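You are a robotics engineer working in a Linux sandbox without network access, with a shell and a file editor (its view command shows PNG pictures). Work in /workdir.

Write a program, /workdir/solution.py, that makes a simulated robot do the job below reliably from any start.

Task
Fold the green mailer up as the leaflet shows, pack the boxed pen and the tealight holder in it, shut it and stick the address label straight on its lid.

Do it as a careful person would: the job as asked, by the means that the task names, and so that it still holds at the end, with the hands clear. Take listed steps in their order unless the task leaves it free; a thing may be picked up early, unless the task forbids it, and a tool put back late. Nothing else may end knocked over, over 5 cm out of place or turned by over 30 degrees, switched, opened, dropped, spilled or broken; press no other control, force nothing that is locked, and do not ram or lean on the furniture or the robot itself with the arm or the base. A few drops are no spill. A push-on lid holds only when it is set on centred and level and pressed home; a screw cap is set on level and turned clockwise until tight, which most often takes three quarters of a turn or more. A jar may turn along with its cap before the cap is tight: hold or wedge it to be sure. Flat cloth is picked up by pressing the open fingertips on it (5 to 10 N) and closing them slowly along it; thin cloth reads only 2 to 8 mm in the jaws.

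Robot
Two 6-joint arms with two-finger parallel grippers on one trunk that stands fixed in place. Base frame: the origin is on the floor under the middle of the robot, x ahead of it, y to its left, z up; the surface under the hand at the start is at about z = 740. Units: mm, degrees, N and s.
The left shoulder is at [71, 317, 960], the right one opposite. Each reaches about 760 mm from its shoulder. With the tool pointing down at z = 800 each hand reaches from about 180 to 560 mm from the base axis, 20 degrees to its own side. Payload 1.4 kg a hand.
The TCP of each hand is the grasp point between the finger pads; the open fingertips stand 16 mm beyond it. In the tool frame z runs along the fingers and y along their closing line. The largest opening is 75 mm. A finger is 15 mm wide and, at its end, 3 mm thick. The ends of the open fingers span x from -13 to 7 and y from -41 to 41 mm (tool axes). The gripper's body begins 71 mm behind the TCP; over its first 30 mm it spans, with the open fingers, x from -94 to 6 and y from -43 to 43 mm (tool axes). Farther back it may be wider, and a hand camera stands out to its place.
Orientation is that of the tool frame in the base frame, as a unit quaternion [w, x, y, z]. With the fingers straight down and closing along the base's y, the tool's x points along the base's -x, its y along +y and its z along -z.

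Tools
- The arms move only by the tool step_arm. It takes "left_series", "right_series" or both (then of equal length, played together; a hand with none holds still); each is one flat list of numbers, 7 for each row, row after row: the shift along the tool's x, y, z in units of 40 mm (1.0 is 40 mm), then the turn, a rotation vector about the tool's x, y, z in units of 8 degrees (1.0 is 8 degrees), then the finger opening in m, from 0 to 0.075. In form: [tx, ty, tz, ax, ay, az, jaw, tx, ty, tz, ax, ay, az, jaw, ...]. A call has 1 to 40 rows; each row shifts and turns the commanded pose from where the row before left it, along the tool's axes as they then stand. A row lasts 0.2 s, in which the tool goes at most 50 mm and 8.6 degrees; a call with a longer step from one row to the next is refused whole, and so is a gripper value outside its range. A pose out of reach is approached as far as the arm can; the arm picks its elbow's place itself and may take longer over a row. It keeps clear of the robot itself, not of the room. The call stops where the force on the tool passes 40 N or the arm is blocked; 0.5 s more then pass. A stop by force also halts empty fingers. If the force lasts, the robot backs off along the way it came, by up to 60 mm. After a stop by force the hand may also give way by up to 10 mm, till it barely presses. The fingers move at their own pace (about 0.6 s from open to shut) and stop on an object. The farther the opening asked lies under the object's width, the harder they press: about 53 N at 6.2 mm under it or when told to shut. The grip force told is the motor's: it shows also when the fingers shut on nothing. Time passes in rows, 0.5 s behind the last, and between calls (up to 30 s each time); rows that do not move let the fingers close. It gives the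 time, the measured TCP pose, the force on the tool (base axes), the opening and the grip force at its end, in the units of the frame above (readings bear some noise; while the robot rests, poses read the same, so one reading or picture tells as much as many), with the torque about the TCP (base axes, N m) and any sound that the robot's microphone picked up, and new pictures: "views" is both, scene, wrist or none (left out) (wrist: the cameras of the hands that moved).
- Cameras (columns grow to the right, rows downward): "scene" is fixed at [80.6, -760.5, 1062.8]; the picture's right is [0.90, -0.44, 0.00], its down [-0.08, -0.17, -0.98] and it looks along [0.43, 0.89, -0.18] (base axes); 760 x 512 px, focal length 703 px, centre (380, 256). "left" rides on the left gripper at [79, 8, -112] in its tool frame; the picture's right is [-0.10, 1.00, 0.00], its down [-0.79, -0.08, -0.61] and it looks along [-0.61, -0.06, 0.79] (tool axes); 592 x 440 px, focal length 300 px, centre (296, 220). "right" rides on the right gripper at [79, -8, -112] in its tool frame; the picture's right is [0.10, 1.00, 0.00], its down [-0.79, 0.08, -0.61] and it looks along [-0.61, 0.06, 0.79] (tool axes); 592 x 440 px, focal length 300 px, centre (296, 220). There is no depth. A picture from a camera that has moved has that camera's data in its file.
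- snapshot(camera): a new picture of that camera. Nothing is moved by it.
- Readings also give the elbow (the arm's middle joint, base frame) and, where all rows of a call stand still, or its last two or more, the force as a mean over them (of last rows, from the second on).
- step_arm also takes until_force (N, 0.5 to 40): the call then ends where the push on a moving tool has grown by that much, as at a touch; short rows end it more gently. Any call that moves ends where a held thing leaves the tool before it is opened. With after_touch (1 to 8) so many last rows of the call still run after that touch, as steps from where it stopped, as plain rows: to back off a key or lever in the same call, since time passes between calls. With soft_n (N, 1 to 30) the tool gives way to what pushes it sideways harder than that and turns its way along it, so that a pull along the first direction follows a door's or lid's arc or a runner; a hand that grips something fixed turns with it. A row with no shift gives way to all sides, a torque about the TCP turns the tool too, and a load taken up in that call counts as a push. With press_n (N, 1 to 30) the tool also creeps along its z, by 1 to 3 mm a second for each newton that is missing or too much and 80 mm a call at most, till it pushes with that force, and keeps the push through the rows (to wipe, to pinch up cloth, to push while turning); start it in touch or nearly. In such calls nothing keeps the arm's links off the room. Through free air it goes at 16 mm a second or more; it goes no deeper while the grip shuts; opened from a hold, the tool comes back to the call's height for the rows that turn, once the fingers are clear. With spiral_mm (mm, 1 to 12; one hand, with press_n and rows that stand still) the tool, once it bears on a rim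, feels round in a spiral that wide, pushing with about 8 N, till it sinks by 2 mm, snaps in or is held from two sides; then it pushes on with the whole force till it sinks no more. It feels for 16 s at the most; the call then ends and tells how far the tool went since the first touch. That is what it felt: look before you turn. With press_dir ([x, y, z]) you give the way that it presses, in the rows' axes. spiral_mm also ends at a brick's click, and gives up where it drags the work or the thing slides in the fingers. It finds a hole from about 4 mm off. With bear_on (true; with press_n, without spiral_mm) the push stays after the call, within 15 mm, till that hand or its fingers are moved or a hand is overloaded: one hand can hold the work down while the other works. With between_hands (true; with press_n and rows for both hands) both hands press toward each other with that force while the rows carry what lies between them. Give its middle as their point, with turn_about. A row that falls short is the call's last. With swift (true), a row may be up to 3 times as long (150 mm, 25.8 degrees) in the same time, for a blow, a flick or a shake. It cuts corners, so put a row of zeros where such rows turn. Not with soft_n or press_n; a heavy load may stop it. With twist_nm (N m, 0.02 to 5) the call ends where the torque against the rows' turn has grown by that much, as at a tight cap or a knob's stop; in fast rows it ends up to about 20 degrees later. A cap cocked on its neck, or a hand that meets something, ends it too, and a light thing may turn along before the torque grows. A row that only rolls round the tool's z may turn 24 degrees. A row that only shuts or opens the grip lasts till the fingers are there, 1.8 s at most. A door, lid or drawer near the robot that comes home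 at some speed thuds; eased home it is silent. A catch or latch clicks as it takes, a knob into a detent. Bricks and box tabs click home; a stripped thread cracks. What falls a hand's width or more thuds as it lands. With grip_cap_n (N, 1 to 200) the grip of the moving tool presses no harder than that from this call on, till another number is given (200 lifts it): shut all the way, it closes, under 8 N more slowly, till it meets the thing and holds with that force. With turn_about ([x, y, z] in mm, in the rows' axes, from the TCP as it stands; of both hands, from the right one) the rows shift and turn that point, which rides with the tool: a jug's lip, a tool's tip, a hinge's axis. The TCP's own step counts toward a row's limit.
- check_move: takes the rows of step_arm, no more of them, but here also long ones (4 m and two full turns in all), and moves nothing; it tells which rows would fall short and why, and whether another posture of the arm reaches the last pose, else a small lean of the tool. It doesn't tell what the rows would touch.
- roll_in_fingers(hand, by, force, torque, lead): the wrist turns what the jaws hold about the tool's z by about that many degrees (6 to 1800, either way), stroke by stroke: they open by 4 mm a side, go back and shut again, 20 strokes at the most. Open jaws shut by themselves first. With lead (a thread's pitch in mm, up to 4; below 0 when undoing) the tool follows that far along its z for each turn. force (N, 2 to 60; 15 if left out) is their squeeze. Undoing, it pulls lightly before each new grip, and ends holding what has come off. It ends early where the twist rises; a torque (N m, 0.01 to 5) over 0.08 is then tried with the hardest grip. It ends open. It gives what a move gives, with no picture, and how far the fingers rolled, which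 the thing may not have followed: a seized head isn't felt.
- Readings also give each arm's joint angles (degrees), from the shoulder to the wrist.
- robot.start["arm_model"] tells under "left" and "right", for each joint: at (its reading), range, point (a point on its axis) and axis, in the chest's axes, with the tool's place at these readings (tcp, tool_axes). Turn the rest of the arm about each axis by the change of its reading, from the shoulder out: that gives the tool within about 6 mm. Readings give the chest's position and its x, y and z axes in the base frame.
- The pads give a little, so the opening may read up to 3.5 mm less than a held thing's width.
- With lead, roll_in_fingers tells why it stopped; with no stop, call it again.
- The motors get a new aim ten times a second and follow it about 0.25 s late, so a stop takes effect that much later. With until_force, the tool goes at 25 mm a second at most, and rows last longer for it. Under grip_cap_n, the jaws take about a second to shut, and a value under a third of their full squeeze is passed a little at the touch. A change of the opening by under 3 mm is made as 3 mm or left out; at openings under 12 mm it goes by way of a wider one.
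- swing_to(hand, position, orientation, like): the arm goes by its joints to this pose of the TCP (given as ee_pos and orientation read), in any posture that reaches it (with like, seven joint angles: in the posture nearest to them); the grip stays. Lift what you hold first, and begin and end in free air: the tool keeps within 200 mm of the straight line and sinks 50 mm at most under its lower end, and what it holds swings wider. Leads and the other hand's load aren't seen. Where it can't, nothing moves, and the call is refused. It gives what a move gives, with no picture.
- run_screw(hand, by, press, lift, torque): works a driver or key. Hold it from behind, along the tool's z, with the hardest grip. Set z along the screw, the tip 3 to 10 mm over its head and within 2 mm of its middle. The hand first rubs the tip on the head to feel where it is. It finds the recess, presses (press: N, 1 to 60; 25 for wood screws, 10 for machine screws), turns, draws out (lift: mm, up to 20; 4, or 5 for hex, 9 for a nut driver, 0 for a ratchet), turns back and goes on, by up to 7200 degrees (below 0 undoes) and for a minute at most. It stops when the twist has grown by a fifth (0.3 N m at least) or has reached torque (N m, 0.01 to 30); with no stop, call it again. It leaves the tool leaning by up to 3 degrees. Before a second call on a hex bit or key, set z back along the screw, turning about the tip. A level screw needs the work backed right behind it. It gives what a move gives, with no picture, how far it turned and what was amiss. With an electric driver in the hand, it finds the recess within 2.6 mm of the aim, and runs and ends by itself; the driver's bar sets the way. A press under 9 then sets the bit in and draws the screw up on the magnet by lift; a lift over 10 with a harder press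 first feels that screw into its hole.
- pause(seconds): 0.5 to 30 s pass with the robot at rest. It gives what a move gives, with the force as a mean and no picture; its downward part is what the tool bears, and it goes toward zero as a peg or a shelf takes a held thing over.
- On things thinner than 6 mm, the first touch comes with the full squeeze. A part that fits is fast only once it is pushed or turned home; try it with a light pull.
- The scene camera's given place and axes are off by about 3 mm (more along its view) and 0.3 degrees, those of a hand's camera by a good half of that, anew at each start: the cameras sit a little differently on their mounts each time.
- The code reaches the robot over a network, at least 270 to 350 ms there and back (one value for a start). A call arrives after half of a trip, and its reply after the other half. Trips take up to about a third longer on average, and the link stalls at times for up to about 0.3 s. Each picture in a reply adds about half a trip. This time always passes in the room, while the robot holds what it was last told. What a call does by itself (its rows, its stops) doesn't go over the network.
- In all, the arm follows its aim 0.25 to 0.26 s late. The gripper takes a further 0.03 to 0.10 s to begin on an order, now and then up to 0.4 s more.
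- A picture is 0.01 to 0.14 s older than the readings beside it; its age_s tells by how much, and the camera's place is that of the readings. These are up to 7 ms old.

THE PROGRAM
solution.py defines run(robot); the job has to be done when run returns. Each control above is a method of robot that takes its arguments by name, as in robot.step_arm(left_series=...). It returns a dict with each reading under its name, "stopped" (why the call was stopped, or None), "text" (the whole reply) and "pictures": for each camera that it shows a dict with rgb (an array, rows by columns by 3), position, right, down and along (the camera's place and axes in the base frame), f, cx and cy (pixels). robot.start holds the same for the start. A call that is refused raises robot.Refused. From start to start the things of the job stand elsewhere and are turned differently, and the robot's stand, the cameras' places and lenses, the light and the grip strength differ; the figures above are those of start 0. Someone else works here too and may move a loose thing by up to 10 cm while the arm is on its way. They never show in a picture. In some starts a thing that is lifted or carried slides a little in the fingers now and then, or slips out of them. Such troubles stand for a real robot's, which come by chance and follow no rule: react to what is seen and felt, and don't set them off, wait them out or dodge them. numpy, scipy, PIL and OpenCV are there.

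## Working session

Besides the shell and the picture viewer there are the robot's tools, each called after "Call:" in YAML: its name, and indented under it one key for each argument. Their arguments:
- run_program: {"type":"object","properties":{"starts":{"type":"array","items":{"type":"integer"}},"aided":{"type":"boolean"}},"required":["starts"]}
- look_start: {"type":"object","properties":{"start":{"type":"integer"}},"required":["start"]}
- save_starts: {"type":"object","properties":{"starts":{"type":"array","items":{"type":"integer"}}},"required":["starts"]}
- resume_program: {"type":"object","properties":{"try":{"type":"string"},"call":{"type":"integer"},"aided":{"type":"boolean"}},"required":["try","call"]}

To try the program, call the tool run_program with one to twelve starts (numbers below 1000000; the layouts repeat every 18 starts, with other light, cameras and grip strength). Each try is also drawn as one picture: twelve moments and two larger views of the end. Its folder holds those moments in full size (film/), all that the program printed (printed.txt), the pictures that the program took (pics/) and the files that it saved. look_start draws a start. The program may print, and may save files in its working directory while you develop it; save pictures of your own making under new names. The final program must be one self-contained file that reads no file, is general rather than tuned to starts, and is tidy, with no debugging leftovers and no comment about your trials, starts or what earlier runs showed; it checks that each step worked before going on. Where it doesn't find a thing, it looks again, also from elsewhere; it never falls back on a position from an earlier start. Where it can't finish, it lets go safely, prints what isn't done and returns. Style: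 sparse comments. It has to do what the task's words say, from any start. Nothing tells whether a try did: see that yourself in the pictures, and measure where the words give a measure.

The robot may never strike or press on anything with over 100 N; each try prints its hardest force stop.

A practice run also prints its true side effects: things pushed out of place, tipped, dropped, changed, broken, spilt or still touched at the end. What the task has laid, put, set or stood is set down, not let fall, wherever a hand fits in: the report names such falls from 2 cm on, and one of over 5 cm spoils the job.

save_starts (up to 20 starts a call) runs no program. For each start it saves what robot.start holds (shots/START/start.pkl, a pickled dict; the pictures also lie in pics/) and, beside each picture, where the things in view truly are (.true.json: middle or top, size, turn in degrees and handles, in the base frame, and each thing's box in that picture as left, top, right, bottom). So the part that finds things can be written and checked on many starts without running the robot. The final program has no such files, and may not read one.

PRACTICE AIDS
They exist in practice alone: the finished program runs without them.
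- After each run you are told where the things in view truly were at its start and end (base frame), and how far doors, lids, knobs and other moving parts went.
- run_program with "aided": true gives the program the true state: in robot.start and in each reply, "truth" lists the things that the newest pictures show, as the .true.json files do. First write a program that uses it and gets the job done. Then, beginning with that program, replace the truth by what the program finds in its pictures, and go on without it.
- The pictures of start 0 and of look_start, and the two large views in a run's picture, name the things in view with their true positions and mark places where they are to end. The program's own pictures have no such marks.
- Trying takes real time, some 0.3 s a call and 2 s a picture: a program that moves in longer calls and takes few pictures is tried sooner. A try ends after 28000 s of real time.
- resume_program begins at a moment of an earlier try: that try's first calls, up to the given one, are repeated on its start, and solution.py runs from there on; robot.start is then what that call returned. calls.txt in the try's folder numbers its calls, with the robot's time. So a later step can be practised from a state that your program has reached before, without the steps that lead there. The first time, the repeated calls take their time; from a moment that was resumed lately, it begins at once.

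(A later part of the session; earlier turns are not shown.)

```bash
cd /workdir && cat src/30_sight.py src/40_rig.py
```

```text
# ---------------------------------------------------------------- pictures


class View:
    """A picture with the pose T of its camera."""

    def __init__(self, name, picture):
        self.name, self.f = name, picture['f']
        self.centre = vec(picture['cx'], picture['cy']) - 0.5
        axes = np.c_[picture['right'], picture['down'], picture['along']]
        self.given = self.T = pose(picture['position'], Rotation.from_matrix(axes).as_matrix())
        self.rgb = cv2.GaussianBlur(picture['rgb'].astype(np.float32), (0, 0), 0.7)
        r, g, b = cv2.split(self.rgb)
        self.excess = g - r
        self.green, self.yellow = (g - r) / (g + r + 20), (g - b) / (g + b + 20)
        self.clear = np.ones(g.shape, np.float32)

    def pixel(self, P, T=None):
        Q = apply(inv(self.T if T is None else T), P)
        return np.where(Q[..., 2:] > 15, Q[..., :2] / np.maximum(Q[..., 2:], 1) * self.f + self.centre, -1e4)

    def ray(self, px):
        px = (np.asarray(px, float) - self.centre) / self.f
        return np.concatenate([px, np.ones(px.shape[:-1] + (1,))], -1) @ self.T[:3, :3].T

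    def onto(self, px, z):
        ray, eye = self.ray(px), self.T[:3, 3]
        return eye + ray * (z - eye[2]) / np.minimum(ray[..., 2:], -1e-3)

    def hide(self, parts):
        """Marks where the robot is in the way."""
        for part in parts:
            Q = apply(inv(self.T), part[:, :3])
            ahead = Q[:, 2] > part[:, 3] + 12
            if ahead.sum() < 2:
                continue
            ring = np.array([(cosd(a), sind(a)) for a in range(0, 360, 45)])
            spread = (part[ahead, 3] + 2.5)[:, None, None] * ring
            px = (Q[ahead, None, :2] + spread) / Q[ahead, None, 2:] * self.f + self.centre
            cv2.fillConvexPoly(self.clear, cv2.convexHull(np.int32(np.clip(px.reshape(-1, 2), -5000, 5000))), 0.0)


def sample(image, px, blank=0.0):
    flat = np.float32(px).reshape(-1, 2)
    rows = np.zeros((-(-len(flat) // 1024) * 1024 or 1024, 2), np.float32)
    rows[:len(flat)] = flat
    out = cv2.remap(image, rows.reshape(-1, 1024, 2), None, cv2.INTER_LINEAR, borderValue=(blank,) * 3)
    return out.reshape((-1,) + image.shape[2:])[:len(flat)].reshape(np.shape(px)[:-1] + image.shape[2:])


def across(view, P, along, T=None):
    """Where edge points show, and the picture's unit normal to the edge there."""
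    px = view.pixel(P, T)
    t = view.pixel(P + along, T) - px
    return px, np.c_[t[:, 1], -t[:, 0]] / np.maximum(np.linalg.norm(t, axis=1), 1e-9)[:, None]


def nearest_peak(response, offsets, valid):
    """In each row, the place of the strong valid peak that lies nearest to the middle."""
    left, mid, right = response[:, :-2], response[:, 1:-1], response[:, 2:]
    peak = valid[:, 1:-1] & (mid >= left) & (mid > right)
    peak &= mid > 0.5 * np.where(peak, mid, 0).max(1, keepdims=True)
    k = np.where(peak, np.abs(offsets[1:-1]), np.inf).argmin(1)
    rows = np.arange(len(k))
    a, b, c = left[rows, k], mid[rows, k], right[rows, k]
    shift = np.clip(0.5 * (a - c) / np.minimum(a - 2 * b + c, -1e-6), -1, 1)
    return offsets[1:-1][k] + shift * (offsets[1] - offsets[0]), peak.any(1)


FINGER_OUTLINE = np.array([(-29.1, 0.8, -12.6), (-19.1, 0.1, -0.7), (-6.9, 0, 12.4), (-4.2, -0.1, 14.1),
                           (4.9, 0.2, 15.1), (6.2, 2.4, 14.2), (5.9, 7.5, -12.2), (6.3, 22.2, -48.1)])


def camera_mount(view, mount, jaw):
    """The camera's pose in the tool frame, from the outline of the open fingers."""
    P, along = [], []
    for sign in (1, -1):
        line = (FINGER_OUTLINE + vec(0, jaw / 2, 0)) * vec(1, sign, 1)
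        for a, b in zip(line[:-1], line[1:]):
            count = int(max(3, np.linalg.norm(b - a) / 2.5))
            P += [a + (b - a) * t for t in (np.arange(count) + 0.5) / count]
            along += [unit(b - a) * sign] * count
    P, along, light, x = np.array(P), np.array(along), view.rgb.mean(-1), np.zeros(6)

    def placed(x):
        return mount @ pose(x[:3], rot(x[3:]))

    for reach in (10, 4, 2, 2):
        px, n = across(view, P, along, placed(x))
        t = np.arange(-reach - 1.5, reach + 1.6, 0.5)
        profile = sample(light, px[:, None] + t[:, None] * n[:, None])
        rise = profile[:, 4:] - profile[:, :-4]
        shift, ok = nearest_peak(rise, t[2:-2], rise > 12)
        seen = px + shift[:, None] * n
        x = least_squares(lambda x: np.r_[2 * ((view.pixel(P, placed(x)) - seen) * n).sum(1)[ok], x[:3] / 1.5,
                                          x[3:] / 0.2], x, loss='soft_l1').x
    return placed(x), np.mean(ok & (np.abs(shift) < 0.6))


# ---------------------------------------------------------------- tracking the mailer

RIM = np.vstack([np.c_[p.rim, np.full(len(p.rim), k)] for k, p in enumerate(PANELS)])
RIM_PANEL = RIM[:, 7].astype(int)
ERRORS = {'left': slice(0, 24), 'right': slice(24, 48), 'scene': slice(48, 54)}
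PLACE, ANGLES = slice(54, 57), slice(57, 73)


class Outline:
    """The edges of the card that a view should show: steps from green to anything else, and cut edges on green."""

    def __init__(self, view, frames):
        F, eye = np.array(frames)[RIM_PANEL], view.T[:3, 3]
        P = np.einsum('nij,nj->ni', F[:, :3, :3], RIM[:, :3]) + F[:, :3, 3]
        out, face = np.einsum('nij,nj->ni', F[:, :3, :3], RIM[:, 3:6]), F[:, :3, 2]
        face = face * np.sign(((eye - P) * face).sum(1))[:, None]
        keep = sample(view.clear, view.pixel(P)) > 0.99
        P, out, face, cut, panel = P[keep], out[keep], face[keep], RIM[keep, 6] > 0, RIM_PANEL[keep]
        edge, along = P + face * CARD / 2, np.cross(out, face)
        px, n = across(view, edge, along)
        n *= np.sign(((view.pixel(edge + out) - px) * n).sum(1))[:, None]
        width = ((view.pixel(edge - face * CARD) - px) * n).sum(1)
        far = np.linalg.norm(edge - eye, axis=1)
        seen = (1 - card_hit(frames, eye, edge)) * far < 2

        def green_at(offset):
            return np.isfinite(card_hit(frames, eye, eye + view.ray(px + offset[:, None] * n)))

        inner, outer = green_at(np.full(len(px), -3.0)), green_at(np.maximum(width, 0) + 3)
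        step = seen & inner & ~outer & ~green_at(np.full(len(px), 1.5))
        line = seen & inner & outer & cut & (width > 1.0)
        keep = step | line
        self.P, self.n, self.line = np.where(line[:, None], P, edge)[keep], n[keep], line[keep]
        self.width, self.panel, self.scale = width[keep], panel[keep], view.f / far[keep]
        self.view, self.frames, self.px = view, frames, view.pixel(self.P)

    def slopes(self):
        """How far the edges move in the picture with the camera's pose, the mailer's place and the folds."""
        T, rad = self.view.T, np.pi / 180
        Q = apply(inv(T), self.P)
        g = np.c_[self.n, -(self.n * Q[:, :2]).sum(1) / Q[:, 2]] * self.view.f / Q[:, 2:]
        w = g @ T[:3, :3].T
        columns = [-g, np.cross(g, Q) * rad, w[:, :2], np.cross(self.P - self.frames[0][:3, 3], w)[:, 2:] * rad]
        for k in range(1, len(PANELS)):
            F = self.frames[k]
            turn = np.cross(self.P - apply(F, PANELS[k].pivot), w) @ (F[:3, :3] @ PANELS[k].axis)
            columns.append((turn * CARRIES[self.panel, k] * rad)[:, None])
        return np.hstack(columns)

    def measure(self, reach):
        """How many pixels from its place each edge is seen, and whether it is seen."""
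        view, most = self.view, np.ceil(np.max(reach, initial=2))
        t = np.arange(-most - 4.5, most + 4.6, 0.5)
        px = self.px[:, None] + t[:, None] * self.n[:, None]
        green, excess, clear = (sample(image, px) for image in (view.green, view.excess, view.clear))

        def at(profile, steps):
            return profile[:, 8 + steps:len(t) - 8 + steps]

        near = (np.abs(t[8:-8]) <= np.reshape(reach, (-1, 1))) & (at(clear, -6) > 0.99) & (at(clear, 6) > 0.99)
        fall = at(excess, -2) - at(excess, 2)
        step = nearest_peak(fall, t[8:-8], near & (at(green, -6) > 0.08) & (at(green, 5) < 0.04) & (fall > 5))
        wide = (self.width > 4)[:, None]
        rims = np.where(wide, np.minimum(at(excess, -8), at(excess, 8)), np.minimum(at(excess, -6), at(excess, 6)))
        dip = rims - (at(excess, -1) + at(excess, 1)) / 2
        line = nearest_peak(dip, t[8:-8], near & (rims > 9) & (dip > 0.45 * rims))
        return np.where(self.line, line[0], step[0]), np.where(self.line, line[1], step[1])


class Tracker:
    """Kalman filter over the errors of both arms and of the scene camera, the mailer's place and its folds."""

    def __init__(self):
        self.x = np.zeros(73)
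        self.P = np.diag(np.r_[ERROR_SPREAD, ERROR_SPREAD, 3, 3, 6, 0.3, 0.3, 0.3, 100, 100, 30, np.full(16, 0.3)] ** 2)
        self.mount = {}

    @property
    def place(self):
        return self.x[PLACE]

    @property
    def M(self):
        return mailer_frame(self.place)

    def error(self, side):
        return self.x[ERRORS[side]]

    def angle(self, name):
        return self.x[ANGLES][FOLDS.index(name)]

    def doubt(self, name):
        return np.sqrt(np.diag(self.P)[ANGLES][FOLDS.index(name)])

    def frames(self):
        return panel_frames(self.M, self.x[ANGLES])

    def expect(self, name, angle, doubt):
        k = ANGLES.start + FOLDS.index(name)
        self.P[k, :] = self.P[:, k] = 0
        self.x[k], self.P[k, k] = angle, doubt ** 2

    def loosen(self, shift, turn):
        self.P[PLACE, PLACE] += np.diag(vec(shift, shift, turn) ** 2)

    def camera(self, view, x=None):
        e = (self.x if x is None else x)[ERRORS[view.name]]
        if view.name == 'scene':
            return view.given @ pose(e[:3], rot(e[3:]))
        return true_pose(view.name, view.joints, e) @ self.mount[view.name]

    def fit(self, view, reaches=(30, 18, 10, 6, 3, 2, 2)):
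        """Takes in a picture if enough of the card's edges are found in it; gives the share found of each panel."""
        start = self.camera(view)
        H = np.zeros((25, 73))
        H[6:, 54:] = np.eye(19)
        for k in range(73)[ERRORS[view.name]]:
            D = inv(start) @ self.camera(view, self.x + 0.01 * np.eye(73)[k])
            H[:6, k] = np.r_[D[:3, 3], rotvec(D[:3, :3])] / 0.01
        wobble = 0.2 if view.name == 'scene' else 1.0
        S = H @ self.P @ H.T + np.diag(np.r_[np.full(3, 0.5 * wobble), np.full(3, 0.12 * wobble), np.full(19, 0.02)] ** 2)
        prior, y = np.linalg.inv(S), np.zeros(25)
        for most in reaches:
            view.T = start @ pose(y[:3], rot(y[3:6]))
            edges = Outline(view, panel_frames(mailer_frame(self.place + y[6:9]), self.x[ANGLES] + y[9:]))
            J = edges.slopes()
            miss, found = edges.measure(np.clip(3 * np.sqrt((J @ S * J).sum(1)), 2, most))
            step, noise = np.zeros(25), 0.5 + edges.scale * np.where(edges.line, 1.5, 1.0)
            for _ in range(4):
                weight = found / (1 + ((miss - J @ step) / (0.3 + most / 3)) ** 2) / noise ** 2
                A = prior + (J.T * weight) @ J
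                step = np.linalg.solve(A, J.T @ (weight * miss) - prior @ y)
            y += step
        view.T = start @ pose(y[:3], rot(y[3:6]))
        view.edges, view.good = edges, found & (np.abs(miss - J @ step) < 0.8 + 0.6 * edges.scale)
        view.share, view.surprise = view.good.sum() / (len(found) + 10), y @ prior @ y
        if view.share < 0.4:
            view.T = start
            return False
        gain = self.P @ H.T @ prior
        self.x += gain @ y
        self.P -= gain @ (S - np.linalg.inv(A)) @ gain.T
        self.P = (self.P + self.P.T) / 2
        return True

    def search(self, views, shift, turn):
        """Looks for the mailer, folded as it is believed to be, far round its last place."""
        frames = panel_frames(np.eye(4), self.x[ANGLES])
        F = np.array(frames)[RIM_PANEL]
        inner, outer = (np.einsum('nij,nj->ni', F[:, :3, :3], RIM[:, :3] + d * RIM[:, 3:6]) + F[:, :3, 3] for d in (-9, 12))
        place, tests = self.place.copy(), []
        for view in views:
            view.T = self.camera(view)
            card, wood = (view.green > 0.08) & (view.yellow > 0.03), (view.green < -0.05) & (view.yellow > 0.09)
            free = np.isinf(card_hit(frames, apply(inv(self.M), view.T[:3, 3]), outer))
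            tests.append((view, cv2.GaussianBlur((np.float32(card) - 0.7 * wood) * view.clear, (0, 0), 1.5),
                          np.vstack([inner[::5], outer[free][::3]]),
                          np.r_[np.ones(len(inner[::5])), -np.ones(len(outer[free][::3]))]))
        for reach, step, swing, notch in ((shift, 12, turn, 5), (12, 3, 6, 1.5)):
            offsets = np.c_[grid(*[np.arange(-reach, reach + 1, step)] * 2)]
            offsets, best = np.c_[offsets, np.zeros(len(offsets))], (-np.inf, place)
            for yaw in np.arange(-swing, swing + 0.1, notch):
                M = mailer_frame(place + vec(0, 0, yaw))
                score = sum(sample(image, view.pixel(apply(M, P) + offsets[:, None])) @ sign
                            for view, image, P, sign in tests)
                if score.max() > best[0]:
                    best = score.max(), place + offsets[score.argmax()] + vec(0, 0, yaw)
            place = best[1]
        self.P[PLACE, :] = self.P[:, PLACE] = 0
        self.x[PLACE] = place
        self.loosen(10, 3)
        return best[0]
# ---------------------------------------------------------------- moving the arms

LAG = vec(0.15, 0.34, 0.25, 0.22, 0.2, 0.2)
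STIFFNESS = vec(80, 80, 80, 30, 25, 25)
PLINTH = vec(-90, -520, 780), vec(172, 520, 872)


def tip_at(point, R, tip=TIP):
    return pose(np.asarray(point, float) - R @ tip, R)


class Arm:
    def __init__(self, side, reply):
        self.side, self.jaw = side, 75.0
        self.reset(reply)

    def reset(self, reply):
        self.command = read_pose(reply, self.side)
        self.joints = solve_arm(self.side, self.command)[0]
        self.lean, self.trim, self.push, self.rests = np.zeros(6), np.zeros(6), np.zeros(3), 1

    def rested(self, reply):
        """Where the free hand comes to rest tells what pose the robot is really aiming at."""
        self.rests += 1
        expected = chain(self.side, self.joints + self.trim)[0]
        nearer = blend(expected, read_pose(reply, self.side), max(0.12, 1 / self.rests))
        self.command = nearer @ inv(expected) @ self.command

    def row(self, joints, jaw, push):
        """Rows that take the joints there, allowing for their friction and for a push on something."""
        self.lean = np.clip(self.lean + (joints - self.joints) / 0.15, -1, 1)
        self.trim *= np.exp(-np.abs(joints - self.joints) / 10)
        self.joints, self.jaw, self.push = joints, jaw, push
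        T, points, axes = chain(self.side, joints)
        torque = np.cross(axes, apply(T, TIP) - points) @ push / 1000
        goal = chain(self.side, joints + self.lean * LAG + self.trim + np.degrees(torque / STIFFNESS))[0]
        step, self.command = inv(self.command) @ goal, goal
        return list(step[:3, 3] / 40) + list(rotvec(step[:3, :3]) / 8) + [np.clip(jaw, 0, 75) / 1000]


class Rig:
    """The robot, moved by true poses."""

    def __init__(self, robot):
        self.robot, self.reply = robot, robot.start
        self.arms = {side: Arm(side, self.reply) for side in SIDE}
        self.track = Tracker()
        self.blocks = [(pose((PLINTH[0] + PLINTH[1]) / 2), (PLINTH[1] - PLINTH[0]) / 2)]

    def read_joints(self, side):
        return solve_arm(side, read_pose(self.reply, side))[0]

    def tool(self, side):
        return true_pose(side, self.read_joints(side), self.track.error(side))

    def aim(self, side):
        return true_pose(side, self.arms[side].joints, self.track.error(side))

    def gap(self, side):
        return self.reply[side + '_finger_gap']

    def parts(self, side):
        return arm_parts(side, self.read_joints(side), self.tool(side), self.gap(side))

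    def views(self):
        views = [View(name, picture) for name, picture in self.reply.get('pictures', {}).items()]
        for view in views:
            if view.name != 'scene':
                view.joints = self.read_joints(view.name)
                self.track.mount.setdefault(view.name, inv(read_pose(self.reply, view.name)) @ view.given)
            view.T = self.track.camera(view)
            for side in SIDE:
                view.hide(self.parts(side)[:3] if side == view.name else self.parts(side))
        return views

    def play(self, steps, **options):
        """Plays lists of (joints, jaw, push), one for each arm that moves; tells whether all of it ran."""
        count, views = max(len(s) for s in steps.values()), options.pop('views', None)
        steps = {side: s + s[-1:] * (count - len(s)) for side, s in steps.items()}
        for first in range(0, count, 40):
            series = {side + '_series': [float(n) for step in s[first:first + 40] for n in self.arms[side].row(*step)]
                      for side, s in steps.items()}
            if views and first + 40 >= count:
                series['views'] = views
            self.reply = self.robot.step_arm(**series, **options)
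            if self.reply['stopped'] or 'short' in self.reply['text']:
                for side in steps:
                    self.arms[side].reset(self.reply)
                return False
        return True

    def line(self, side, poses, jaw=None, push=None, speed=12.0, turn=5.0, tip=TIP):
        """Steps along straight lines through true poses, each with its jaw opening and its push."""
        arm, error, offset = self.arms[side], self.track.error(side), pose(tip)
        jaws = np.broadcast_to(arm.jaw if jaw is None else jaw, len(poses))
        pushes = np.broadcast_to(arm.push if push is None else push, (len(poses), 3))
        last, steps = (self.aim(side) @ offset, arm.jaw, arm.push), []
        for goal in zip([T @ offset for T in poses], jaws, pushes):
            distance, angle = apart(last[0], goal[0])
            count = int(np.ceil(max(distance / speed, angle / turn, abs(goal[1] - last[1]) / 15,
                                    np.linalg.norm(goal[2] - last[2]) / 5, 1)))
            for s in np.arange(1, count + 1) / count:
                joints, margin = joints_for(side, blend(last[0], goal[0], s) @ inv(offset), error)
                if margin < 0.5:
                    raise Failed(f'the {side} arm does not reach there')
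                steps.append((joints, last[1] + s * (goal[1] - last[1]), last[2] + s * (goal[2] - last[2])))
            last = goal
        return steps

    def move(self, side, poses, jaw=None, push=None, speed=12.0, turn=5.0, tip=TIP, **options):
        return self.play({side: self.line(side, poses, jaw, push, speed, turn, tip)}, **options)

    def settle(self, side, within=1.0):
        """Takes up what friction has left between the aim and the free hand."""
        arm = self.arms[side]
        for _ in range(3):
            if np.linalg.norm(apply(self.tool(side), TIP) - apply(self.aim(side), TIP)) < within:
                return
            arm.trim += np.clip(arm.joints - self.read_joints(side), -1.5, 1.5) * 0.8
            self.play({side: [(arm.joints, arm.jaw, arm.push)]})

    def room(self, side, joints, jaw, frames, others):
        """The least distance of an arm in this posture from everything known."""
        balls = np.vstack(arm_parts(side, joints, true_pose(side, joints, self.track.error(side)), jaw)[:-1])
        P, radius = balls[:, :3], balls[:, 3]
        least = min((P[:, 2] - radius).min() - DESK, card_distance(frames, balls).min(),
                    (cdist(P, others[:, :3]) - radius[:, None] - others[:, 3]).min() - 8)
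        for T, half in self.blocks:
            beyond = np.maximum(np.abs(apply(inv(T), P)) - half, 0)
            least = min(least, (np.linalg.norm(beyond, axis=1) - radius).min())
        return least

    def route(self, side, goal, jaw):
        """Postures that take an arm to the goal through free air."""
        error, frames, others = self.track.error(side), self.track.frames(), np.vstack(self.parts(OTHER[side]))
        first, (last, margin) = self.arms[side].joints, joints_for(side, goal, error)
        if margin < 0.5:
            raise Failed(f'the {side} arm does not reach there')
        ends = [self.room(side, q, w, frames, others) for q, w in ((first, self.arms[side].jaw), (last, jaw))]
        spots = [apply(chain(side, q)[0], TIP) for q in (first, last)]

        def spare(a, b):
            distance, angle = apart(chain(side, a)[0], chain(side, b)[0])
            least = 0.0
            for q in np.linspace(a, b, 3 + int(max(distance / 22, angle / 9)))[1:-1]:
                here = apply(chain(side, q)[0], TIP)
                need = min(15.0, *(room - 2 + 0.1 * np.linalg.norm(here - spot) for room, spot in zip(ends, spots)))
                least = min(least, self.room(side, q, jaw, frames, others) - need)
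                if least < -25:
                    break
            return least

        def retreats(T):
            away = arm_base(side) - T[:3, 3]
            poses = [shifted(T, UP * 60), T @ pose((0, 0, -70)), shifted(T, UP * 130), T @ pose((0, 0, -140)),
                     shifted(T, vec(0, SIDE[side] * 90, 90)), shifted(T, unit(away) * 90 + UP * 70)]
            return [q for q, margin in (joints_for(side, P, error) for P in poses) if margin > 1]

        nodes = [first, last, solve_arm(side, PARK[side])[0]] + retreats(self.aim(side)) + retreats(goal)
        weights, known = vec(6, 5, 4, 2, 2, 1), {}
        cost = np.array([[20 + np.linalg.norm((a - b) * weights) for b in nodes] for a in nodes])
        while True:
            before, path = dijkstra(cost, indices=0, return_predecessors=True)[1], [1]
            while path[0] != 0:
                path.insert(0, before[path[0]])
            fresh = [leg for leg in zip(path[:-1], path[1:]) if leg not in known]
            if not fresh:
                return [nodes[k] for k in path]
            for i, k in fresh:
                known[i, k] = known[k, i] = spare(nodes[i], nodes[k])
                cost[i, k] = cost[k, i] = cost[i, k] + (known[i, k] < 0) * (3000 - 500 * known[i, k])

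    def way(self, side, goal, jaw=None, pace=1.0):
        jaw = self.arms[side].jaw if jaw is None else jaw
        postures, steps = self.route(side, goal, jaw), []
        for a, b in zip(postures[:-1], postures[1:]):
            poses = [chain(side, q)[0] for q in np.linspace(a, b, 9)]
            distance, angle = 8 * np.max([apart(A, B) for A, B in zip(poses[:-1], poses[1:])], axis=0)
            count = int(np.ceil(max(distance / 40, angle / 7, 0.01) / pace))
            steps += [(q, jaw, np.zeros(3)) for q in np.linspace(a, b, count + 1)[1:]]
        return steps

    def travel(self, side, goal, jaw=None, pace=1.0, **options):
        steps = self.way(side, goal, jaw, pace)
        if not self.play({side: steps + steps[-1:]}, **options):
            raise Failed(f'the {side} arm was stopped on its way')
        self.arms[side].rested(self.reply)

    def park(self, *sides):
        for side in sides:
            self.travel(side, PARK[side])


PARK = {side: pose((300, 340 * SIDE[side], 950), rz(-20 * SIDE[side]) @ ry(-10) @ DOWN) for side in SIDE}


class Hand:
    """A hand led in the mailer's frame as the right one would be; the left one does the mirror image."""

    def __init__(self, rig, side, M=None):
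        self.rig, self.side, self.M = rig, side, rig.track.M if M is None else M
        self.flip, self.tip = vec(OUT[side], 1, 1), TIP

    def finger(self, x, y):
        self.tip = TIP + vec(x, y * OUT[self.side], 0)
        return self

    def at(self, point, camera, out=0.0, back=0.0):
        """The tip at a point; the camera sticks out toward an angle, and the tool leans outward and back."""
        R = self.flip[:, None] * (rot((-back, out, 0)) @ rz(camera)) * vec(1, -OUT[self.side], -1)
        return self.M @ tip_at(self.flip * point, R, self.tip)

    def force(self, push):
        return None if push is None else (self.flip * np.asarray(push, float)) @ self.M[:3, :3].T

    def travel(self, T, jaw=None, **options):
        self.rig.travel(self.side, T, jaw, **options)

    def steps(self, poses, jaw=None, push=None, speed=12.0, turn=5.0):
        return self.rig.line(self.side, poses, jaw, self.force(push), speed, turn, self.tip)

    def move(self, poses, jaw=None, push=None, speed=12.0, turn=5.0, **options):
        if not self.rig.play({self.side: self.steps(poses, jaw, push, speed, turn)}, **options):
            raise Failed(f'the {self.side} arm was stopped')
```

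```bash
cd /workdir && cat src/50_job.py exp/dev.py exp/e2.py dry.py
```

```text
# ---------------------------------------------------------------- finding the way round

SURVEY = ((0, 0, 0), (-25, 20, -85), (-20, -25, 85), (10, 25, 50), (-40, 0, 0), (5, -30, -50), (-30, 0, 60), (-30, 0, -60))


def look(rig, *cameras):
    """Takes pictures and brings the mailer's place and folds up to date."""
    views = []
    for camera in cameras:
        rig.reply = {**rig.reply, **rig.robot.snapshot(camera=camera)}
        views += rig.views()
    return [view for view in views if rig.track.fit(view)]


def find_blank(rig):
    """Finds the flat blank, and learns from it where hands and cameras truly are."""
    track, views = rig.track, rig.views()
    track.x[PLACE] = 390, 0, -80
    track.search([view for view in views if view.name == 'scene'], 240, 100)
    for view in views:
        track.fit(view)
    rig.park('right', 'left')
    for side in SIDE:
        taken, others = 0, np.vstack(rig.parts(OTHER[side]))
        for pitch, roll, spin in SURVEY:
            spot = apply(track.M, (-30 * SIDE[side], 20, 0))
            way = spot - arm_base(side)
            R = rz(atan2d(way[1], way[0])) @ ry(pitch) @ rx(roll) @ rz(spin) @ DOWN
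            T = tip_at(spot - 115 * R[:, 2], R)
            joints, margin = joints_for(side, T, track.error(side))
            if taken == 6 or margin < 4 or rig.room(side, joints, 75, track.frames(), others) < 30:
                continue
            rig.travel(side, T, views='wrist')
            view = rig.views()[0]
            if not taken:
                track.mount[side], _ = camera_mount(view, track.mount[side], rig.gap(side))
            taken += track.fit(view)
        rig.park(side)
import pickle,os,time,traceback
np.set_printoptions(precision=1,suppress=True,linewidth=220)
SHORT={'front wall':'front','back wall':'back','right outer wall':'right outer','left outer wall':'left outer','right wall top':'right top','left wall top':'left top','right inner wall':'right inner','left inner wall':'left inner','tuck flap':'tuck','left lid wing':'left wing','right lid wing':'right wing'}
ABBR=lambda n:n if ' ' not in n else ''.join(w[0] for w in n.split()).capitalize()
class Spy:
    def __init__(s,robot): s._r=robot;s.start=robot.start;s.n=0;s.ang={};s.things={};s.note(robot.start);s.log=[]
    def note(s,r):
        s.last=r
        for t in r.get('truth',[]):
            s.things[t['name']]=t
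            if t['name'].startswith('green mailer ') and 'now' in t: s.ang[SHORT.get(t['name'][13:],t['name'][13:])]=t['now']
    def __getattr__(s,name):
        f=getattr(s._r,name)
        if name=='Refused': return f
        def call(**k):
            r=f(**k);s.n+=1;s.note(r)
            extra=[l for l in r['text'].split('\n') if not any(w in l for w in ('_ee_pos','_orientation','_wrist_','_finger_gap','_grasp_force','_joint angles','_elbow','mean force','chest','joints allow','picture')) and not l.startswith('t:') and l.strip()]
            if extra or r.get('stopped'): print('   !',s.n,r.get('stopped') or '',*extra)
            return r
        return call
def key(r): return '/workdir/tmp/state/%s_%s_%s.pkl'%(r['t'],r['left_ee_pos'],r['right_ee_pos'])
def nearest(r):
    import glob
    F=glob.glob('/workdir/tmp/state/*.pkl');me=np.r_[r['t']*5,r['left_ee_pos'],r['right_ee_pos']]
    def d(f):
        a,b,c=os.path.basename(f)[:-4].split('_');return np.linalg.norm(np.r_[float(a)*5,eval(b),eval(c)]-me)
    f=min(F,key=d);print('resume',os.path.basename(f)[:8],'off %.1f'%d(f));return f
def say(rig,tag,side=None,tip=TIP):
    s=rig.robot;m=s.things.get('green mailer');Mi=inv(rig.track.M);o=[]
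    for h in ([side] if side else []):
        o+=['aim',apply(Mi@rig.aim(h),tip),'got',apply(Mi@rig.tool(h),tip),'F',Mi[:3,:3]@rig.reply[h+'_wrist_force'],'gap',rig.gap(h)]
    if m: o+=['dM',true_place(rig)-rig.track.place,*(['tilt',m['tilt'],'z',m['centre'][2]] if m['tilt'] or m['centre'][2]>742 else [])]
    print(s.n,tag,*o,' '.join('%s=%d'%(ABBR(k),v) for k,v in s.ang.items() if abs(v)>=2))
def true_place(rig):
    m=rig.robot.things['green mailer'];return vec(*m['centre'][:2],m['yaw'])+getattr(rig,'gauge',0)
def cheat(rig):
    rig.track.x[PLACE]=true_place(rig)
    for k,v in rig.robot.ang.items(): rig.track.expect(k,v,2)
def est(rig):
    print('    est-true',rig.track.place-true_place(rig),' '.join('%s=%.0f/%d(%.0f)'%(ABBR(k),rig.track.angle(k),v,rig.track.doubt(k)) for k,v in rig.robot.ang.items() if abs(rig.track.angle(k)-v)>=2.5))
_fit=Tracker.fit
def fit_logged(self,view,*a,**k):
    rec=dict(x=self.x.copy(),P=self.P.copy(),mount=dict(self.mount),n=SPY.n,name=view.name,ang=dict(SPY.ang),m=SPY.things.get('green mailer'),reply={k:v for k,v in SPY.last.items() if k!='truth'},gauge=getattr(RIG,'gauge',0))
    ok=_fit(self,view,*a,**k)
    pickle.dump(rec,open('fits.pkl','ab'))
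    if not ok or view.surprise>40 or view.share<.55: print('   fit',SPY.n,view.name,ok,'share %.2f of %d surprise %.0f'%(view.share,len(view.good),view.surprise))
    return ok
Tracker.fit=fit_logged
def stages(robot,steps,stop=None):
    global SPY,RIG
    spy=SPY=Spy(robot);rig=RIG=Rig(spy);done=[]
    if robot.start['t']>0:
        d=pickle.load(open(nearest(robot.start),'rb'));done=d['done'];rig.__dict__.update(d['rig']);spy.n=d['n'];spy.ang={**d['ang'],**spy.ang};spy.things={**d['things'],**spy.things}
        rig.track=Tracker();rig.track.__dict__.update(d['track'])
        for h in SIDE: a=Arm(h,robot.start);a.__dict__.update(d['arms'][h]);rig.arms[h]=a
    def save(name):
        done.append(name)
        pickle.dump(dict(done=done,rig={k:v for k,v in rig.__dict__.items() if k not in('robot','reply','track','arms')},track=rig.track.__dict__,arms={h:a.__dict__ for h,a in rig.arms.items()},n=spy.n,ang=spy.ang,things=spy.things),open(key(rig.reply),'wb'))
        print('== %s done: call %d t %.0f'%(name,spy.n,rig.reply['t']))
    try:
        for name,f in steps:
            if name in done: continue
            f(rig)
            if name=='find' and 'green mailer' in spy.things: rig.gauge=rig.track.place-true_place(rig);rig.gauge[2]=0;print('gauge',rig.gauge)
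            save(name)
            if name==stop: break
    except Exception: print(traceback.format_exc()[-900:])
def snap(rig,*c):
    for x in c: rig.reply={**rig.reply,**rig.robot.snapshot(camera=x)}

def tell(h,tag): say(h.rig,tag,h.side,h.tip)
def clear(rig,side,tag=''):
    """least distances of the arm as it stands from each panel (true angles)"""
    ang=[rig.robot.ang.get(n,0) for n in FOLDS];F=panel_frames(mailer_frame(true_place(rig)),ang)
    o=[]
    for name,p in zip(('f+','f-','body','wrist','boom','cam'),rig.parts(side)):
        d=card_distance(F,p).min(1);o+=['%s:%s=%.0f'%(name,ABBR(PANELS[k].name),d[k]) for k in np.argsort(d)[:3] if d[k]<4]
    print('     near',tag,*o)
def press(h,point,stance,force):
    h.travel(h.at((*point,35),*stance),jaw=0)
    h.move([h.at((*point,8),*stance),h.at((*point,4),*stance),h.at((*point,4),*stance)],push=[(0,0,0),(0,0,0),(0,0,-force)],speed=7)
def rise(rig,side,by=35):
    T=rig.aim(side);rig.move(side,[T,shifted(T,UP*by)],push=(0,0,0))
def refit(rig,shift=2,turn=1):
    rig.track.loosen(shift,turn)
    for x in rig.views(): rig.track.fit(x)
    est(rig)
def both(rig,make,**options):
    if not rig.play({side:make(side) for side in SIDE},**options): raise Failed('stopped')
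def pry(rig,side,v,hold,back=-4,lean=9,co=.3,N=7,top=50,jaw=50,cam=-104):
    name=side+(' back ear' if v>0 else ' front ear')
    press(Hand(rig,OTHER[side]),(55,v),hold,14)
    mk=lambda:Hand(rig,side).finger(5,-jaw/2);w=mk();S=(cam,lean,back)
    w.travel(w.at((165,v,30),*S),jaw=jaw,views='both');refit(rig)
    for attempt in range(4):
        w=mk();A=np.arange(0,top+1,5)
        w.move([w.at((158,v,6),*S),w.at((158,v,0),*S),w.at((158,v,0),*S),w.at((148,v,0),*S),w.at((148,v,0),*S)],push=[(0,0,0),(0,0,-3),(0,0,-4),(-N+2,0,-3.5),(-N-1,0,-2.5)],speed=5);tell(w,'pushed')
        w.move([w.at((EAR_U+53*cosd(a),v,1+53*sind(a)),cam,lean-co*a,back) for a in A],push=[(-N*cosd(a),0,-N*sind(a)) for a in A]);tell(w,'top')
        w.move([w.at((EAR_U+r*cosd(top),v,1+r*sind(top)),cam,lean-co*top,back) for r in (54,62)]+[w.at((165,v,30),*S)],push=(0,0,0),views='both')
        rig.track.expect(name,8,8);refit(rig);tell(w,'off')
        if rig.robot.ang.get(name,9)>6: break
    rise(rig,OTHER[side])
def natural(side,point,lean,spin):
    way=point-arm_base(side)
    return tip_at(point,rz(atan2d(way[1],way[0]))@ry(-lean)@rz(spin*SIDE[side])@DOWN)
def drag(rig,goal,spots=((130,0),(130,0))):
    for attempt in range(3):
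        start=rig.track.place.copy();miss=np.subtract(goal,start)
        if np.hypot(*miss[:2])<10 and abs(miss[2])<3: break
        def at(side,s,z):
            u,v=spots[side=='right'];return natural(side,apply(mailer_frame(start+s*miss),(OUT[side]*u,v,z)),20,-40)
        for side in SIDE: rig.travel(side,at(side,0,35),jaw=0)
        def path(side):
            way=unit(at(side,1,0)[:3,3]-at(side,0,0)[:3,3])
            return rig.line(side,[at(side,0,8),at(side,0,4),at(side,0,4)]+[at(side,s,4) for s in np.linspace(0,1,7)[1:]]+[at(side,1,4),at(side,1,4),at(side,1,40)],push=[(0,0,0),(0,0,0),(0,0,-6)]+[way*2.5-UP*6]*7+[(0,0,0)]*2,speed=10)
        steps={side:path(side) for side in SIDE};n=max(map(len,steps.values()))
        steps={side:[s[int(round(k))] for k in np.linspace(0,len(s)-1,n)] for side,s in steps.items()}
        rig.play(steps,views='both')
        rig.track.x[PLACE]=goal;refit(rig,10,4);print('dragged to',rig.track.place)
def square(rig): drag(rig,(345,-10,-90))
def lift(rig):
    pry(rig,'right',86,(-90,20,-15),back=-4)
def hold(rig):
    h=Hand(rig,'left');press(h,(0,28),(-20,15,-35),16);tell(h,'hold')
def slant(way,lean): return way-90,lean*cosd(way),lean*sind(way)
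def on(a,u,r,off=0): return (u,HALF_V+r*cosd(a)+off*sind(a),1.3+r*sind(a)-off*cosd(a))
def normal(a,F,u=0): return (-u,-F*sind(a),F*cosd(a))
def rolled(w,T,a):
    return tip_at(apply(T,w.tip),w.M[:3,:3]@rx(a)@w.M[:3,:3].T@T[:3,:3],w.tip)
def under(rig):
    cheat(rig)
    w=Hand(rig,'right').finger(0,-37.5);r=50;v=HALF_V+r;S=slant(-15,62)
    w.travel(w.at((170,v,25),*S),jaw=75)
    w.move([w.at((162,v,5),*S),w.at((160,v,3),*S),w.at((135,v,3),*S),w.at((94,v,3),*S)],push=[(0,0,0),(0,0,-1.5),(-1.5,0,-1.5),(-4,0,-1)],speed=8);tell(w,'at crease')
    for A in ((0,5,10,15),(20,25,30),(35,40)):
        w.move([rolled(w,w.at(on(a,94,r,-2),*S),a*.6) for a in A],push=[normal(a,min(3.5,a/3.5),4) for a in A],speed=6);tell(w,'wall %d'%A[-1])
    w.move([rolled(w,w.at(on(a,u,r,off),*S),a*.6) for a,u,off in ((30,94,-2),(20,94,-2),(10,96,0),(2,100,-1))],push=[normal(30,1.5,3),normal(20,.5,2),(0,0,0),(0,0,-1)],speed=6);tell(w,'down')
    w.move([w.at((78,v,3),*S)],push=(-2,0,-1),speed=6,views='both');tell(w,'in')
    for A in ((20,30,40),(50,60),(70,80)):
        w.move([rolled(w,w.at(on(a,78,r,8),*S),max(0,a-20)*.5) for a in A],push=[normal(a,3.5,1) for a in A],speed=8);tell(w,'wall %d'%A[-1]);clear(rig,'right')
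    snap(rig,'scene')
    w.move([rolled(w,w.at(on(a,78,r,8),*S),max(0,a-20)*.5) for a in (65,50,35)]+[rolled(w,w.at(on(35,170,r,8),*S),8)],push=[normal(65,2),normal(50,1),(0,0,0),(0,0,0)],views='both');tell(w,'released')
STEPS=[('find',find_blank),('square',square),('lift',lift),('hold',hold),('under',under)]
def run(robot): stages(robot,STEPS)
"""dry.py [state-file-substring | x,y,yaw:stage] : runs solution.py's stages on a perfect, blind robot (reach check)."""
import sys,pickle,glob,os,numpy as np
sys.path.insert(0,'/workdir');os.makedirs('/tmp/dry',exist_ok=True);os.chdir('/tmp/dry')
import solution as S
from solution import *
class Fake:
    Refused=RuntimeError
    def __init__(s,T,jaw,t):
        s.T=T;s.jaw=jaw;s.t=t;s.start=s.reply();s.low=99;s.rows=0
    def reply(s):
        r=dict(t=round(s.t,1),stopped=None,text='',pictures={})
        for h in SIDE:
            q=Rotation.from_matrix(s.T[h][:3,:3]).as_quat()
            r.update({h+'_ee_pos':list(s.T[h][:3,3].round(1)),h+'_orientation':[q[3],*q[:3]],h+'_finger_gap':s.jaw[h],h+'_wrist_force':[0,0,0],h+'_grasp_force':0})
        return r
    def step_arm(s,**k):
        for h in SIDE:
            A=np.reshape(k.get(h+'_series',[]),(-1,7))
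            for r in A:
                if np.linalg.norm(r[:3])*40>50 or np.linalg.norm(r[3:6])*8>8.6: print('ROW TOO LONG',r)
                s.T[h]=s.T[h]@pose(r[:3]*40,rot(r[3:6]*8));s.jaw[h]=r[6]*1000;s.low=min(s.low,solve_arm(h,s.T[h])[1])
            s.t+=.2*len(A)
        s.t+=1;return s.reply()
    def snapshot(s,**k): return s.reply()
    def pause(s,**k): return s.reply()
def go(steps,place=None,first=None,angles={},quiet=False,state=None):
    f=Fake({h:PARK[h].copy() for h in SIDE},{h:75. for h in SIDE},0.);spy=S.SPY=S.Spy(f);rig=S.RIG=Rig(spy);rig.dry=True
    if place is not None: rig.track.x[PLACE]=place
    for k,v in angles.items(): rig.track.expect(k,v,2)
    names=[n for n,_ in steps];out=[]
    for n,fn in steps[names.index(first):]:
        f.low=99;t=f.t
        try: fn(rig);out.append('%s %.0f (%.0fs)'%(n,f.low,f.t-t))
        except Failed as e:
            import traceback;tb=[x for x in traceback.extract_tb(sys.exc_info()[2]) if x.name not in('go','line','steps','move','route','way','travel')]
            out.append('%s FAILED %s @%s:%d'%(n,e,tb[-1].name,tb[-1].lineno));break
    print(place,'; '.join(out))
for n in ('say','est','clear','tell','cheat'): setattr(S,n,lambda *a,**k:None)
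S.look=lambda rig,*a,**k:[]
if __name__=='__main__':
    for p in sys.argv[2:]: go(S.STEPS,eval(p),sys.argv[1],getattr(S,'DRY_ANGLES',{}))
```

View /workdir/tmp/leaf.png

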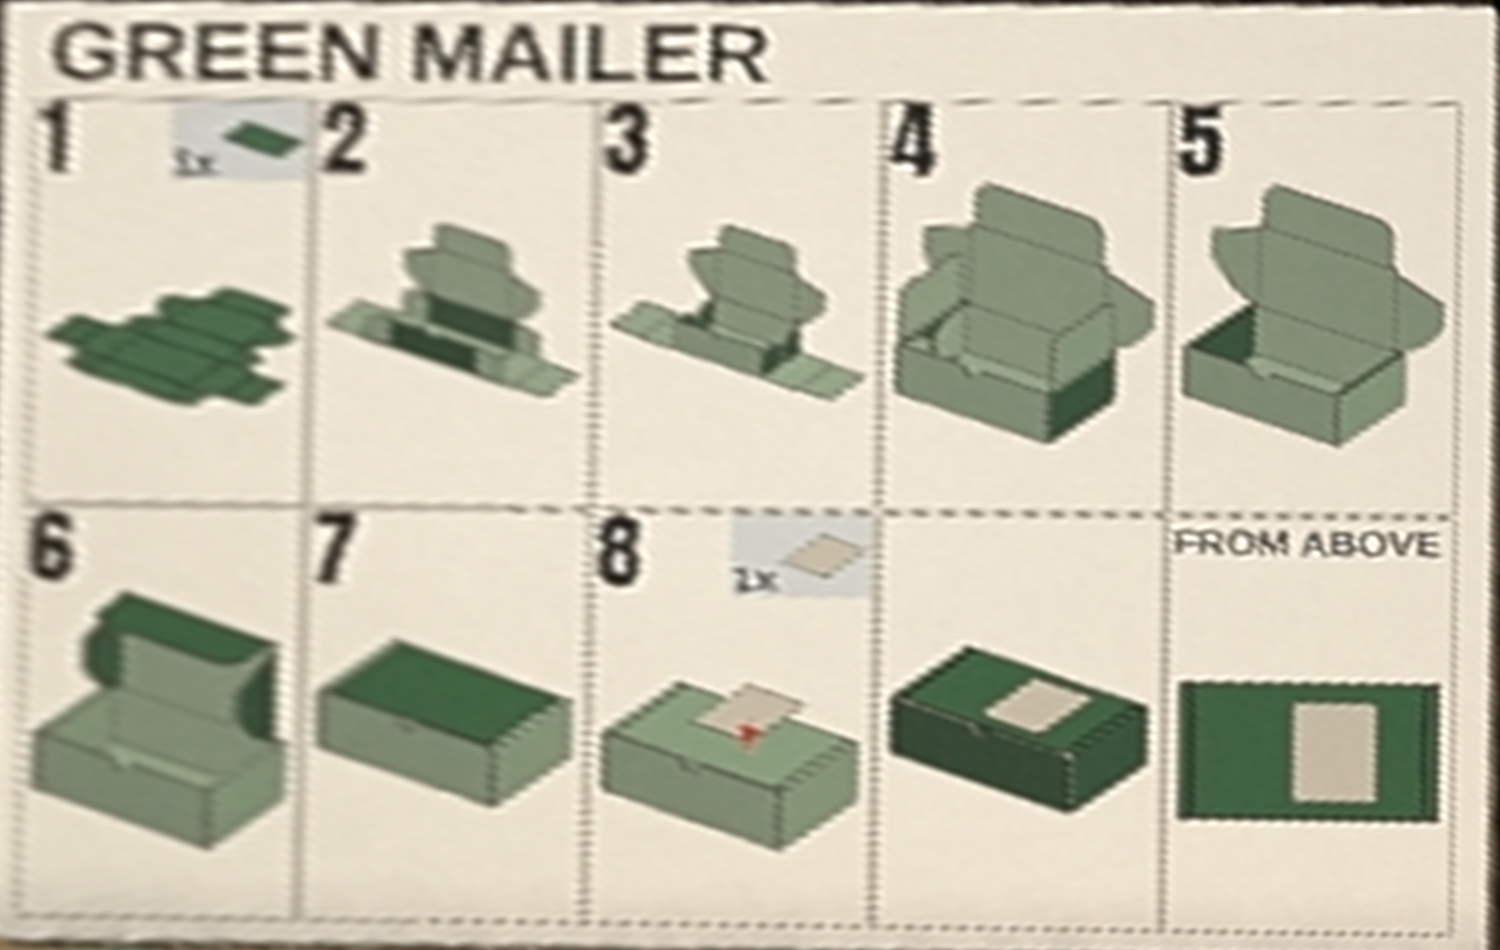

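```bash
cd /workdir && ls runs/031_start3 runs/031_start3/film runs/031_start3/pics && tail -30 runs/031_start3/printed.txt && tail -5 runs/031_start3/calls.txt | cut -c1-400; ls shots/3 shots/3/pics; cat shots/3/pics/000_scene.true.json | head -c 5000
```

```text
runs/031_start3:
calls.txt
film
film.png
fits.pkl
pics
printed.txt
solution.py

runs/031_start3/film:
00_58s.png
01_63s.png
02_72s.png
03_80s.png
04_88s.png
05_95s.png
06_99s.png
07_105s.png
08_108s.png
09_114s.png
10_122s.png
11_122s.png

runs/031_start3/pics:
028_left.json
028_left.png
028_right.json
028_right.png
028_scene.json
028_scene.png
031_left.json
031_left.png
031_right.json
031_right.png
031_scene.json
031_scene.png
034_left.json
034_left.png
034_right.json
034_right.png
034_scene.json
034_scene.png
038_right.json
038_right.png
038_scene.json
038_scene.png
042_right.json
042_right.png
042_scene.json
042_scene.png
resume 60.6_[29 off 0.3
    est-true [ 0.5 -0.4 -0.2] 
dragged to [367.9 -10.5 -82.2]
    est-true [ 0.4 -1.   0.1] 
dragged to [359.8 -11.1 -84.9]
    est-true [ 0.1 -1.3 -0.4] 
dragged to [355.4 -11.4 -86.4]
== square done: call 24 t 88
    est-true [ 0.2 -0.9 -0.4] 
28 pushed aim [148.  86.   0.] got [145.6  81.1  -0.8] F [ 6.2 -4.7  1.7] gap 50.3 dM [-0.2  0.9  0.4] 
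29 top aim [128.9  86.   41.6] got [136.6  81.4  31.7] F [ 4.2 -2.1  0.9] gap 50.3 dM [-0.2  0.9  0.4] Rbe=36
    est-true [ 0.1 -0.8 -0.4] 
30 off aim [165.3  85.9  29.8] got [165.8  85.4  29. ] F [0.4 2.5 0.3] gap 50.0 dM [-0.1  0.8  0.4] Rbe=13
== lift done: call 31 t 110
33 hold aim [ 0. 28.  4.] got [-2.4 27.8  3.6] F [-0.6 -3.1 16.5] gap 0.0 dM [-0.1  0.8  0.4] Rbe=13
== hold done: call 33 t 116
   ! 35 stopped in row 9 (right hand): the force on the tool passed its limit at 40 N (the readings are from after the stop); the commanded pose is now the measured one stops so far: 1, the hardest at 40 N stopped in row 9 (right hand): the force on the tool passed its limit at 40 N (the readings are from after the stop); the commanded pose is now the measured one
Traceback (most recent call last):
  File "solution.py", line 919, in stages
    f(rig)
    ~^^^^^
  File "solution.py", line 992, in under
    w.move([w.at((162,v,5),*S),w.at((160,v,3),*S),w.at((135,v,3),*S),w.at((94,v,3),*S)],push=[(0,0,0),(0,0,-1.5),(-1.5,0,-1.5),(-4,0,-1)],speed=8);tell(w,'at crease')
    ~~~~~~^^^^^^^^^^^^^^^^^^^^^^^^^^^^^^^^^^^^^^^^^^^^^^^^^^^^^^^^^^^^^^^^^^^^^^^^^^^^^^^^^^^^^^^^^^^^^^^^^^^^^^^^^^^^^^^^^^^^^^^^^^^^^^^^^^^^^^^^
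  File "solution.py", line 814, in move
    raise Failed(f'the {self.side} arm was stopped')
<run_path>.Failed: the right arm was stopped

31 110.1 s step_arm
32 113.6 s step_arm
33 116.3 s step_arm
34 119.6 s step_arm
35 122.1 s step_arm
shots/3:
pics
start.pkl

shots/3/pics:
000_left.json
000_left.png
000_left.true.json
000_right.json
000_right.png
000_right.true.json
000_scene.json
000_scene.png
000_scene.true.json
{"time_s": 0.0, "things": [{"name": "green mailer", "centre": [384.0, -3.0, 741.0], "size": [196.0, 118.0, 3.0], "yaw": -75.0, "tilt": 0, "foot_top_z": [740.0, 743.0], "box": [227, 328, 377, 380]}, {"name": "boxed pen", "centre": [456.0, 402.0, 758.0], "size": [135.0, 40.0, 19.0], "yaw": -58.0, "tilt": 0, "foot_top_z": [749.0, 768.0], "box": [224, 270, 291, 290]}, {"name": "green mailer inside", "top": [387.0, -2.0, 743.0], "size": [152.0, 91.0], "yaw": -75.0}, {"name": "tealight holder", "centre": [388.0, 339.0, 759.0], "size": [56.0, 56.0, 20.0], "yaw": -60.0, "tilt": 0, "foot_top_z": [749.0, 769.0], "box": [217, 281, 248, 299]}, {"name": "address label", "centre": [360.0, -433.0, 815.0], "size": [64.0, 86.0, 0.0], "yaw": -111.0, "tilt": 0, "foot_top_z": [814.0, 816.0], "box": [404, 397, 518, 434]}, {"name": "green mailer right front ear", "centre": [326.0, -144.0, 741.0], "handles": [[335.0, -163.0, 741.0]], "moves": "turns", "axis": [-0.97, -0.26, 0.0], "pivot": [317.0, -119.0, 741.0], "now": -0.0, "shut_open": [90.0, 0.0], "box": [264, 379, 331, 403]}, {"name": "green mailer front wall", "centre": [294.0, -27.0, 741.0], "moves": "turns", "axis": [-0.26, 0.97, 0.0], "pivot": [327.0, -18.0, 741.0], "now": 0.0, "shut_open": [90.0, 0.0], "box": [188, 345, 308, 394]}, {"name": "green mailer right outer wall", "centre": [418.0, -131.0, 741.0], "moves": "turns",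 "axis": [-0.97, -0.26, 0.0], "pivot": [409.0, -98.0, 741.0], "now": -0.0, "shut_open": [90.0, 0.0], "box": [309, 358, 414, 396]}, {"name": "green mailer left inner wall", "centre": [330.0, 198.0, 741.0], "handles": [[323.0, 224.0, 741.0]], "moves": "turns", "axis": [0.97, 0.26, 0.0], "pivot": [339.0, 165.0, 741.0], "now": 0.0, "shut_open": [90.0, 0.0], "box": [184, 311, 263, 334]}, {"name": "green mailer left wall top", "centre": [339.0, 162.0, 741.0], "moves": "turns", "axis": [0.97, 0.26, 0.0], "pivot": [340.0, 159.0, 741.0], "now": 0.0, "shut_open": [90.0, 0.0], "box": [203, 319, 266, 334]}, {"name": "green mailer right wall top", "centre": [428.0, -168.0, 741.0], "moves": "turns", "axis": [-0.97, -0.26, 0.0], "pivot": [427.0, -164.0, 741.0], "now": 0.0, "shut_open": [90.0, 0.0], "box": [347, 371, 414, 396]}, {"name": "green mailer left outer wall", "centre": [349.0, 126.0, 741.0], "moves": "turns", "axis": [0.97, 0.26, 0.0], "pivot": [358.0, 92.0, 741.0], "now": -0.0, "shut_open": [90.0, 0.0], "box": [203, 319, 292, 345]}, {"name": "green mailer right inner wall", "centre": [437.0, -204.0, 741.0], "handles": [[444.0, -229.0, 741.0]], "moves": "turns", "axis": [-0.97, -0.26, 0.0], "pivot": [429.0, -171.0, 741.0], "now": 0.0, "shut_open": [90.0, 0.0], "box": [350, 372, 453, 412]}, {"name": "green mailer left back ear", "centre": [441.0, 138.0, 741.0], "handles": [[432.0, 157.0, 741.0]], "moves": "turns", "axis": [0.97, 0.26, 0.0], "pivot": [450.0, 113.0, 741.0], "now": 0.0, "shut_open": [90.0, 0.0], "box": [277, 315, 325, 328]}, {"name": "green mailer left front ear", "centre": [263.0, 91.0, 741.0], "handles": [[262.0, 111.0, 741.0]], "moves": "turns", "axis": [0.97, 0.26, 0.0], "pivot": [268.0, 65.0, 741.0], "now": -0.0, "shut_open": [90.0, 0.0], "box": [179, 337, 225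, 355]}, {"name": "green mailer right back ear", "centre": [504.0, -96.0, 741.0], "handles": [[505.0, -117.0, 741.0]], "moves": "turns", "axis": [-0.97, -0.26, 0.0], "pivot": [499.0, -70.0, 741.0], "now": 0.0, "shut_open": [90.0, 0.0], "box": [377, 346, 429, 367]}]}
```

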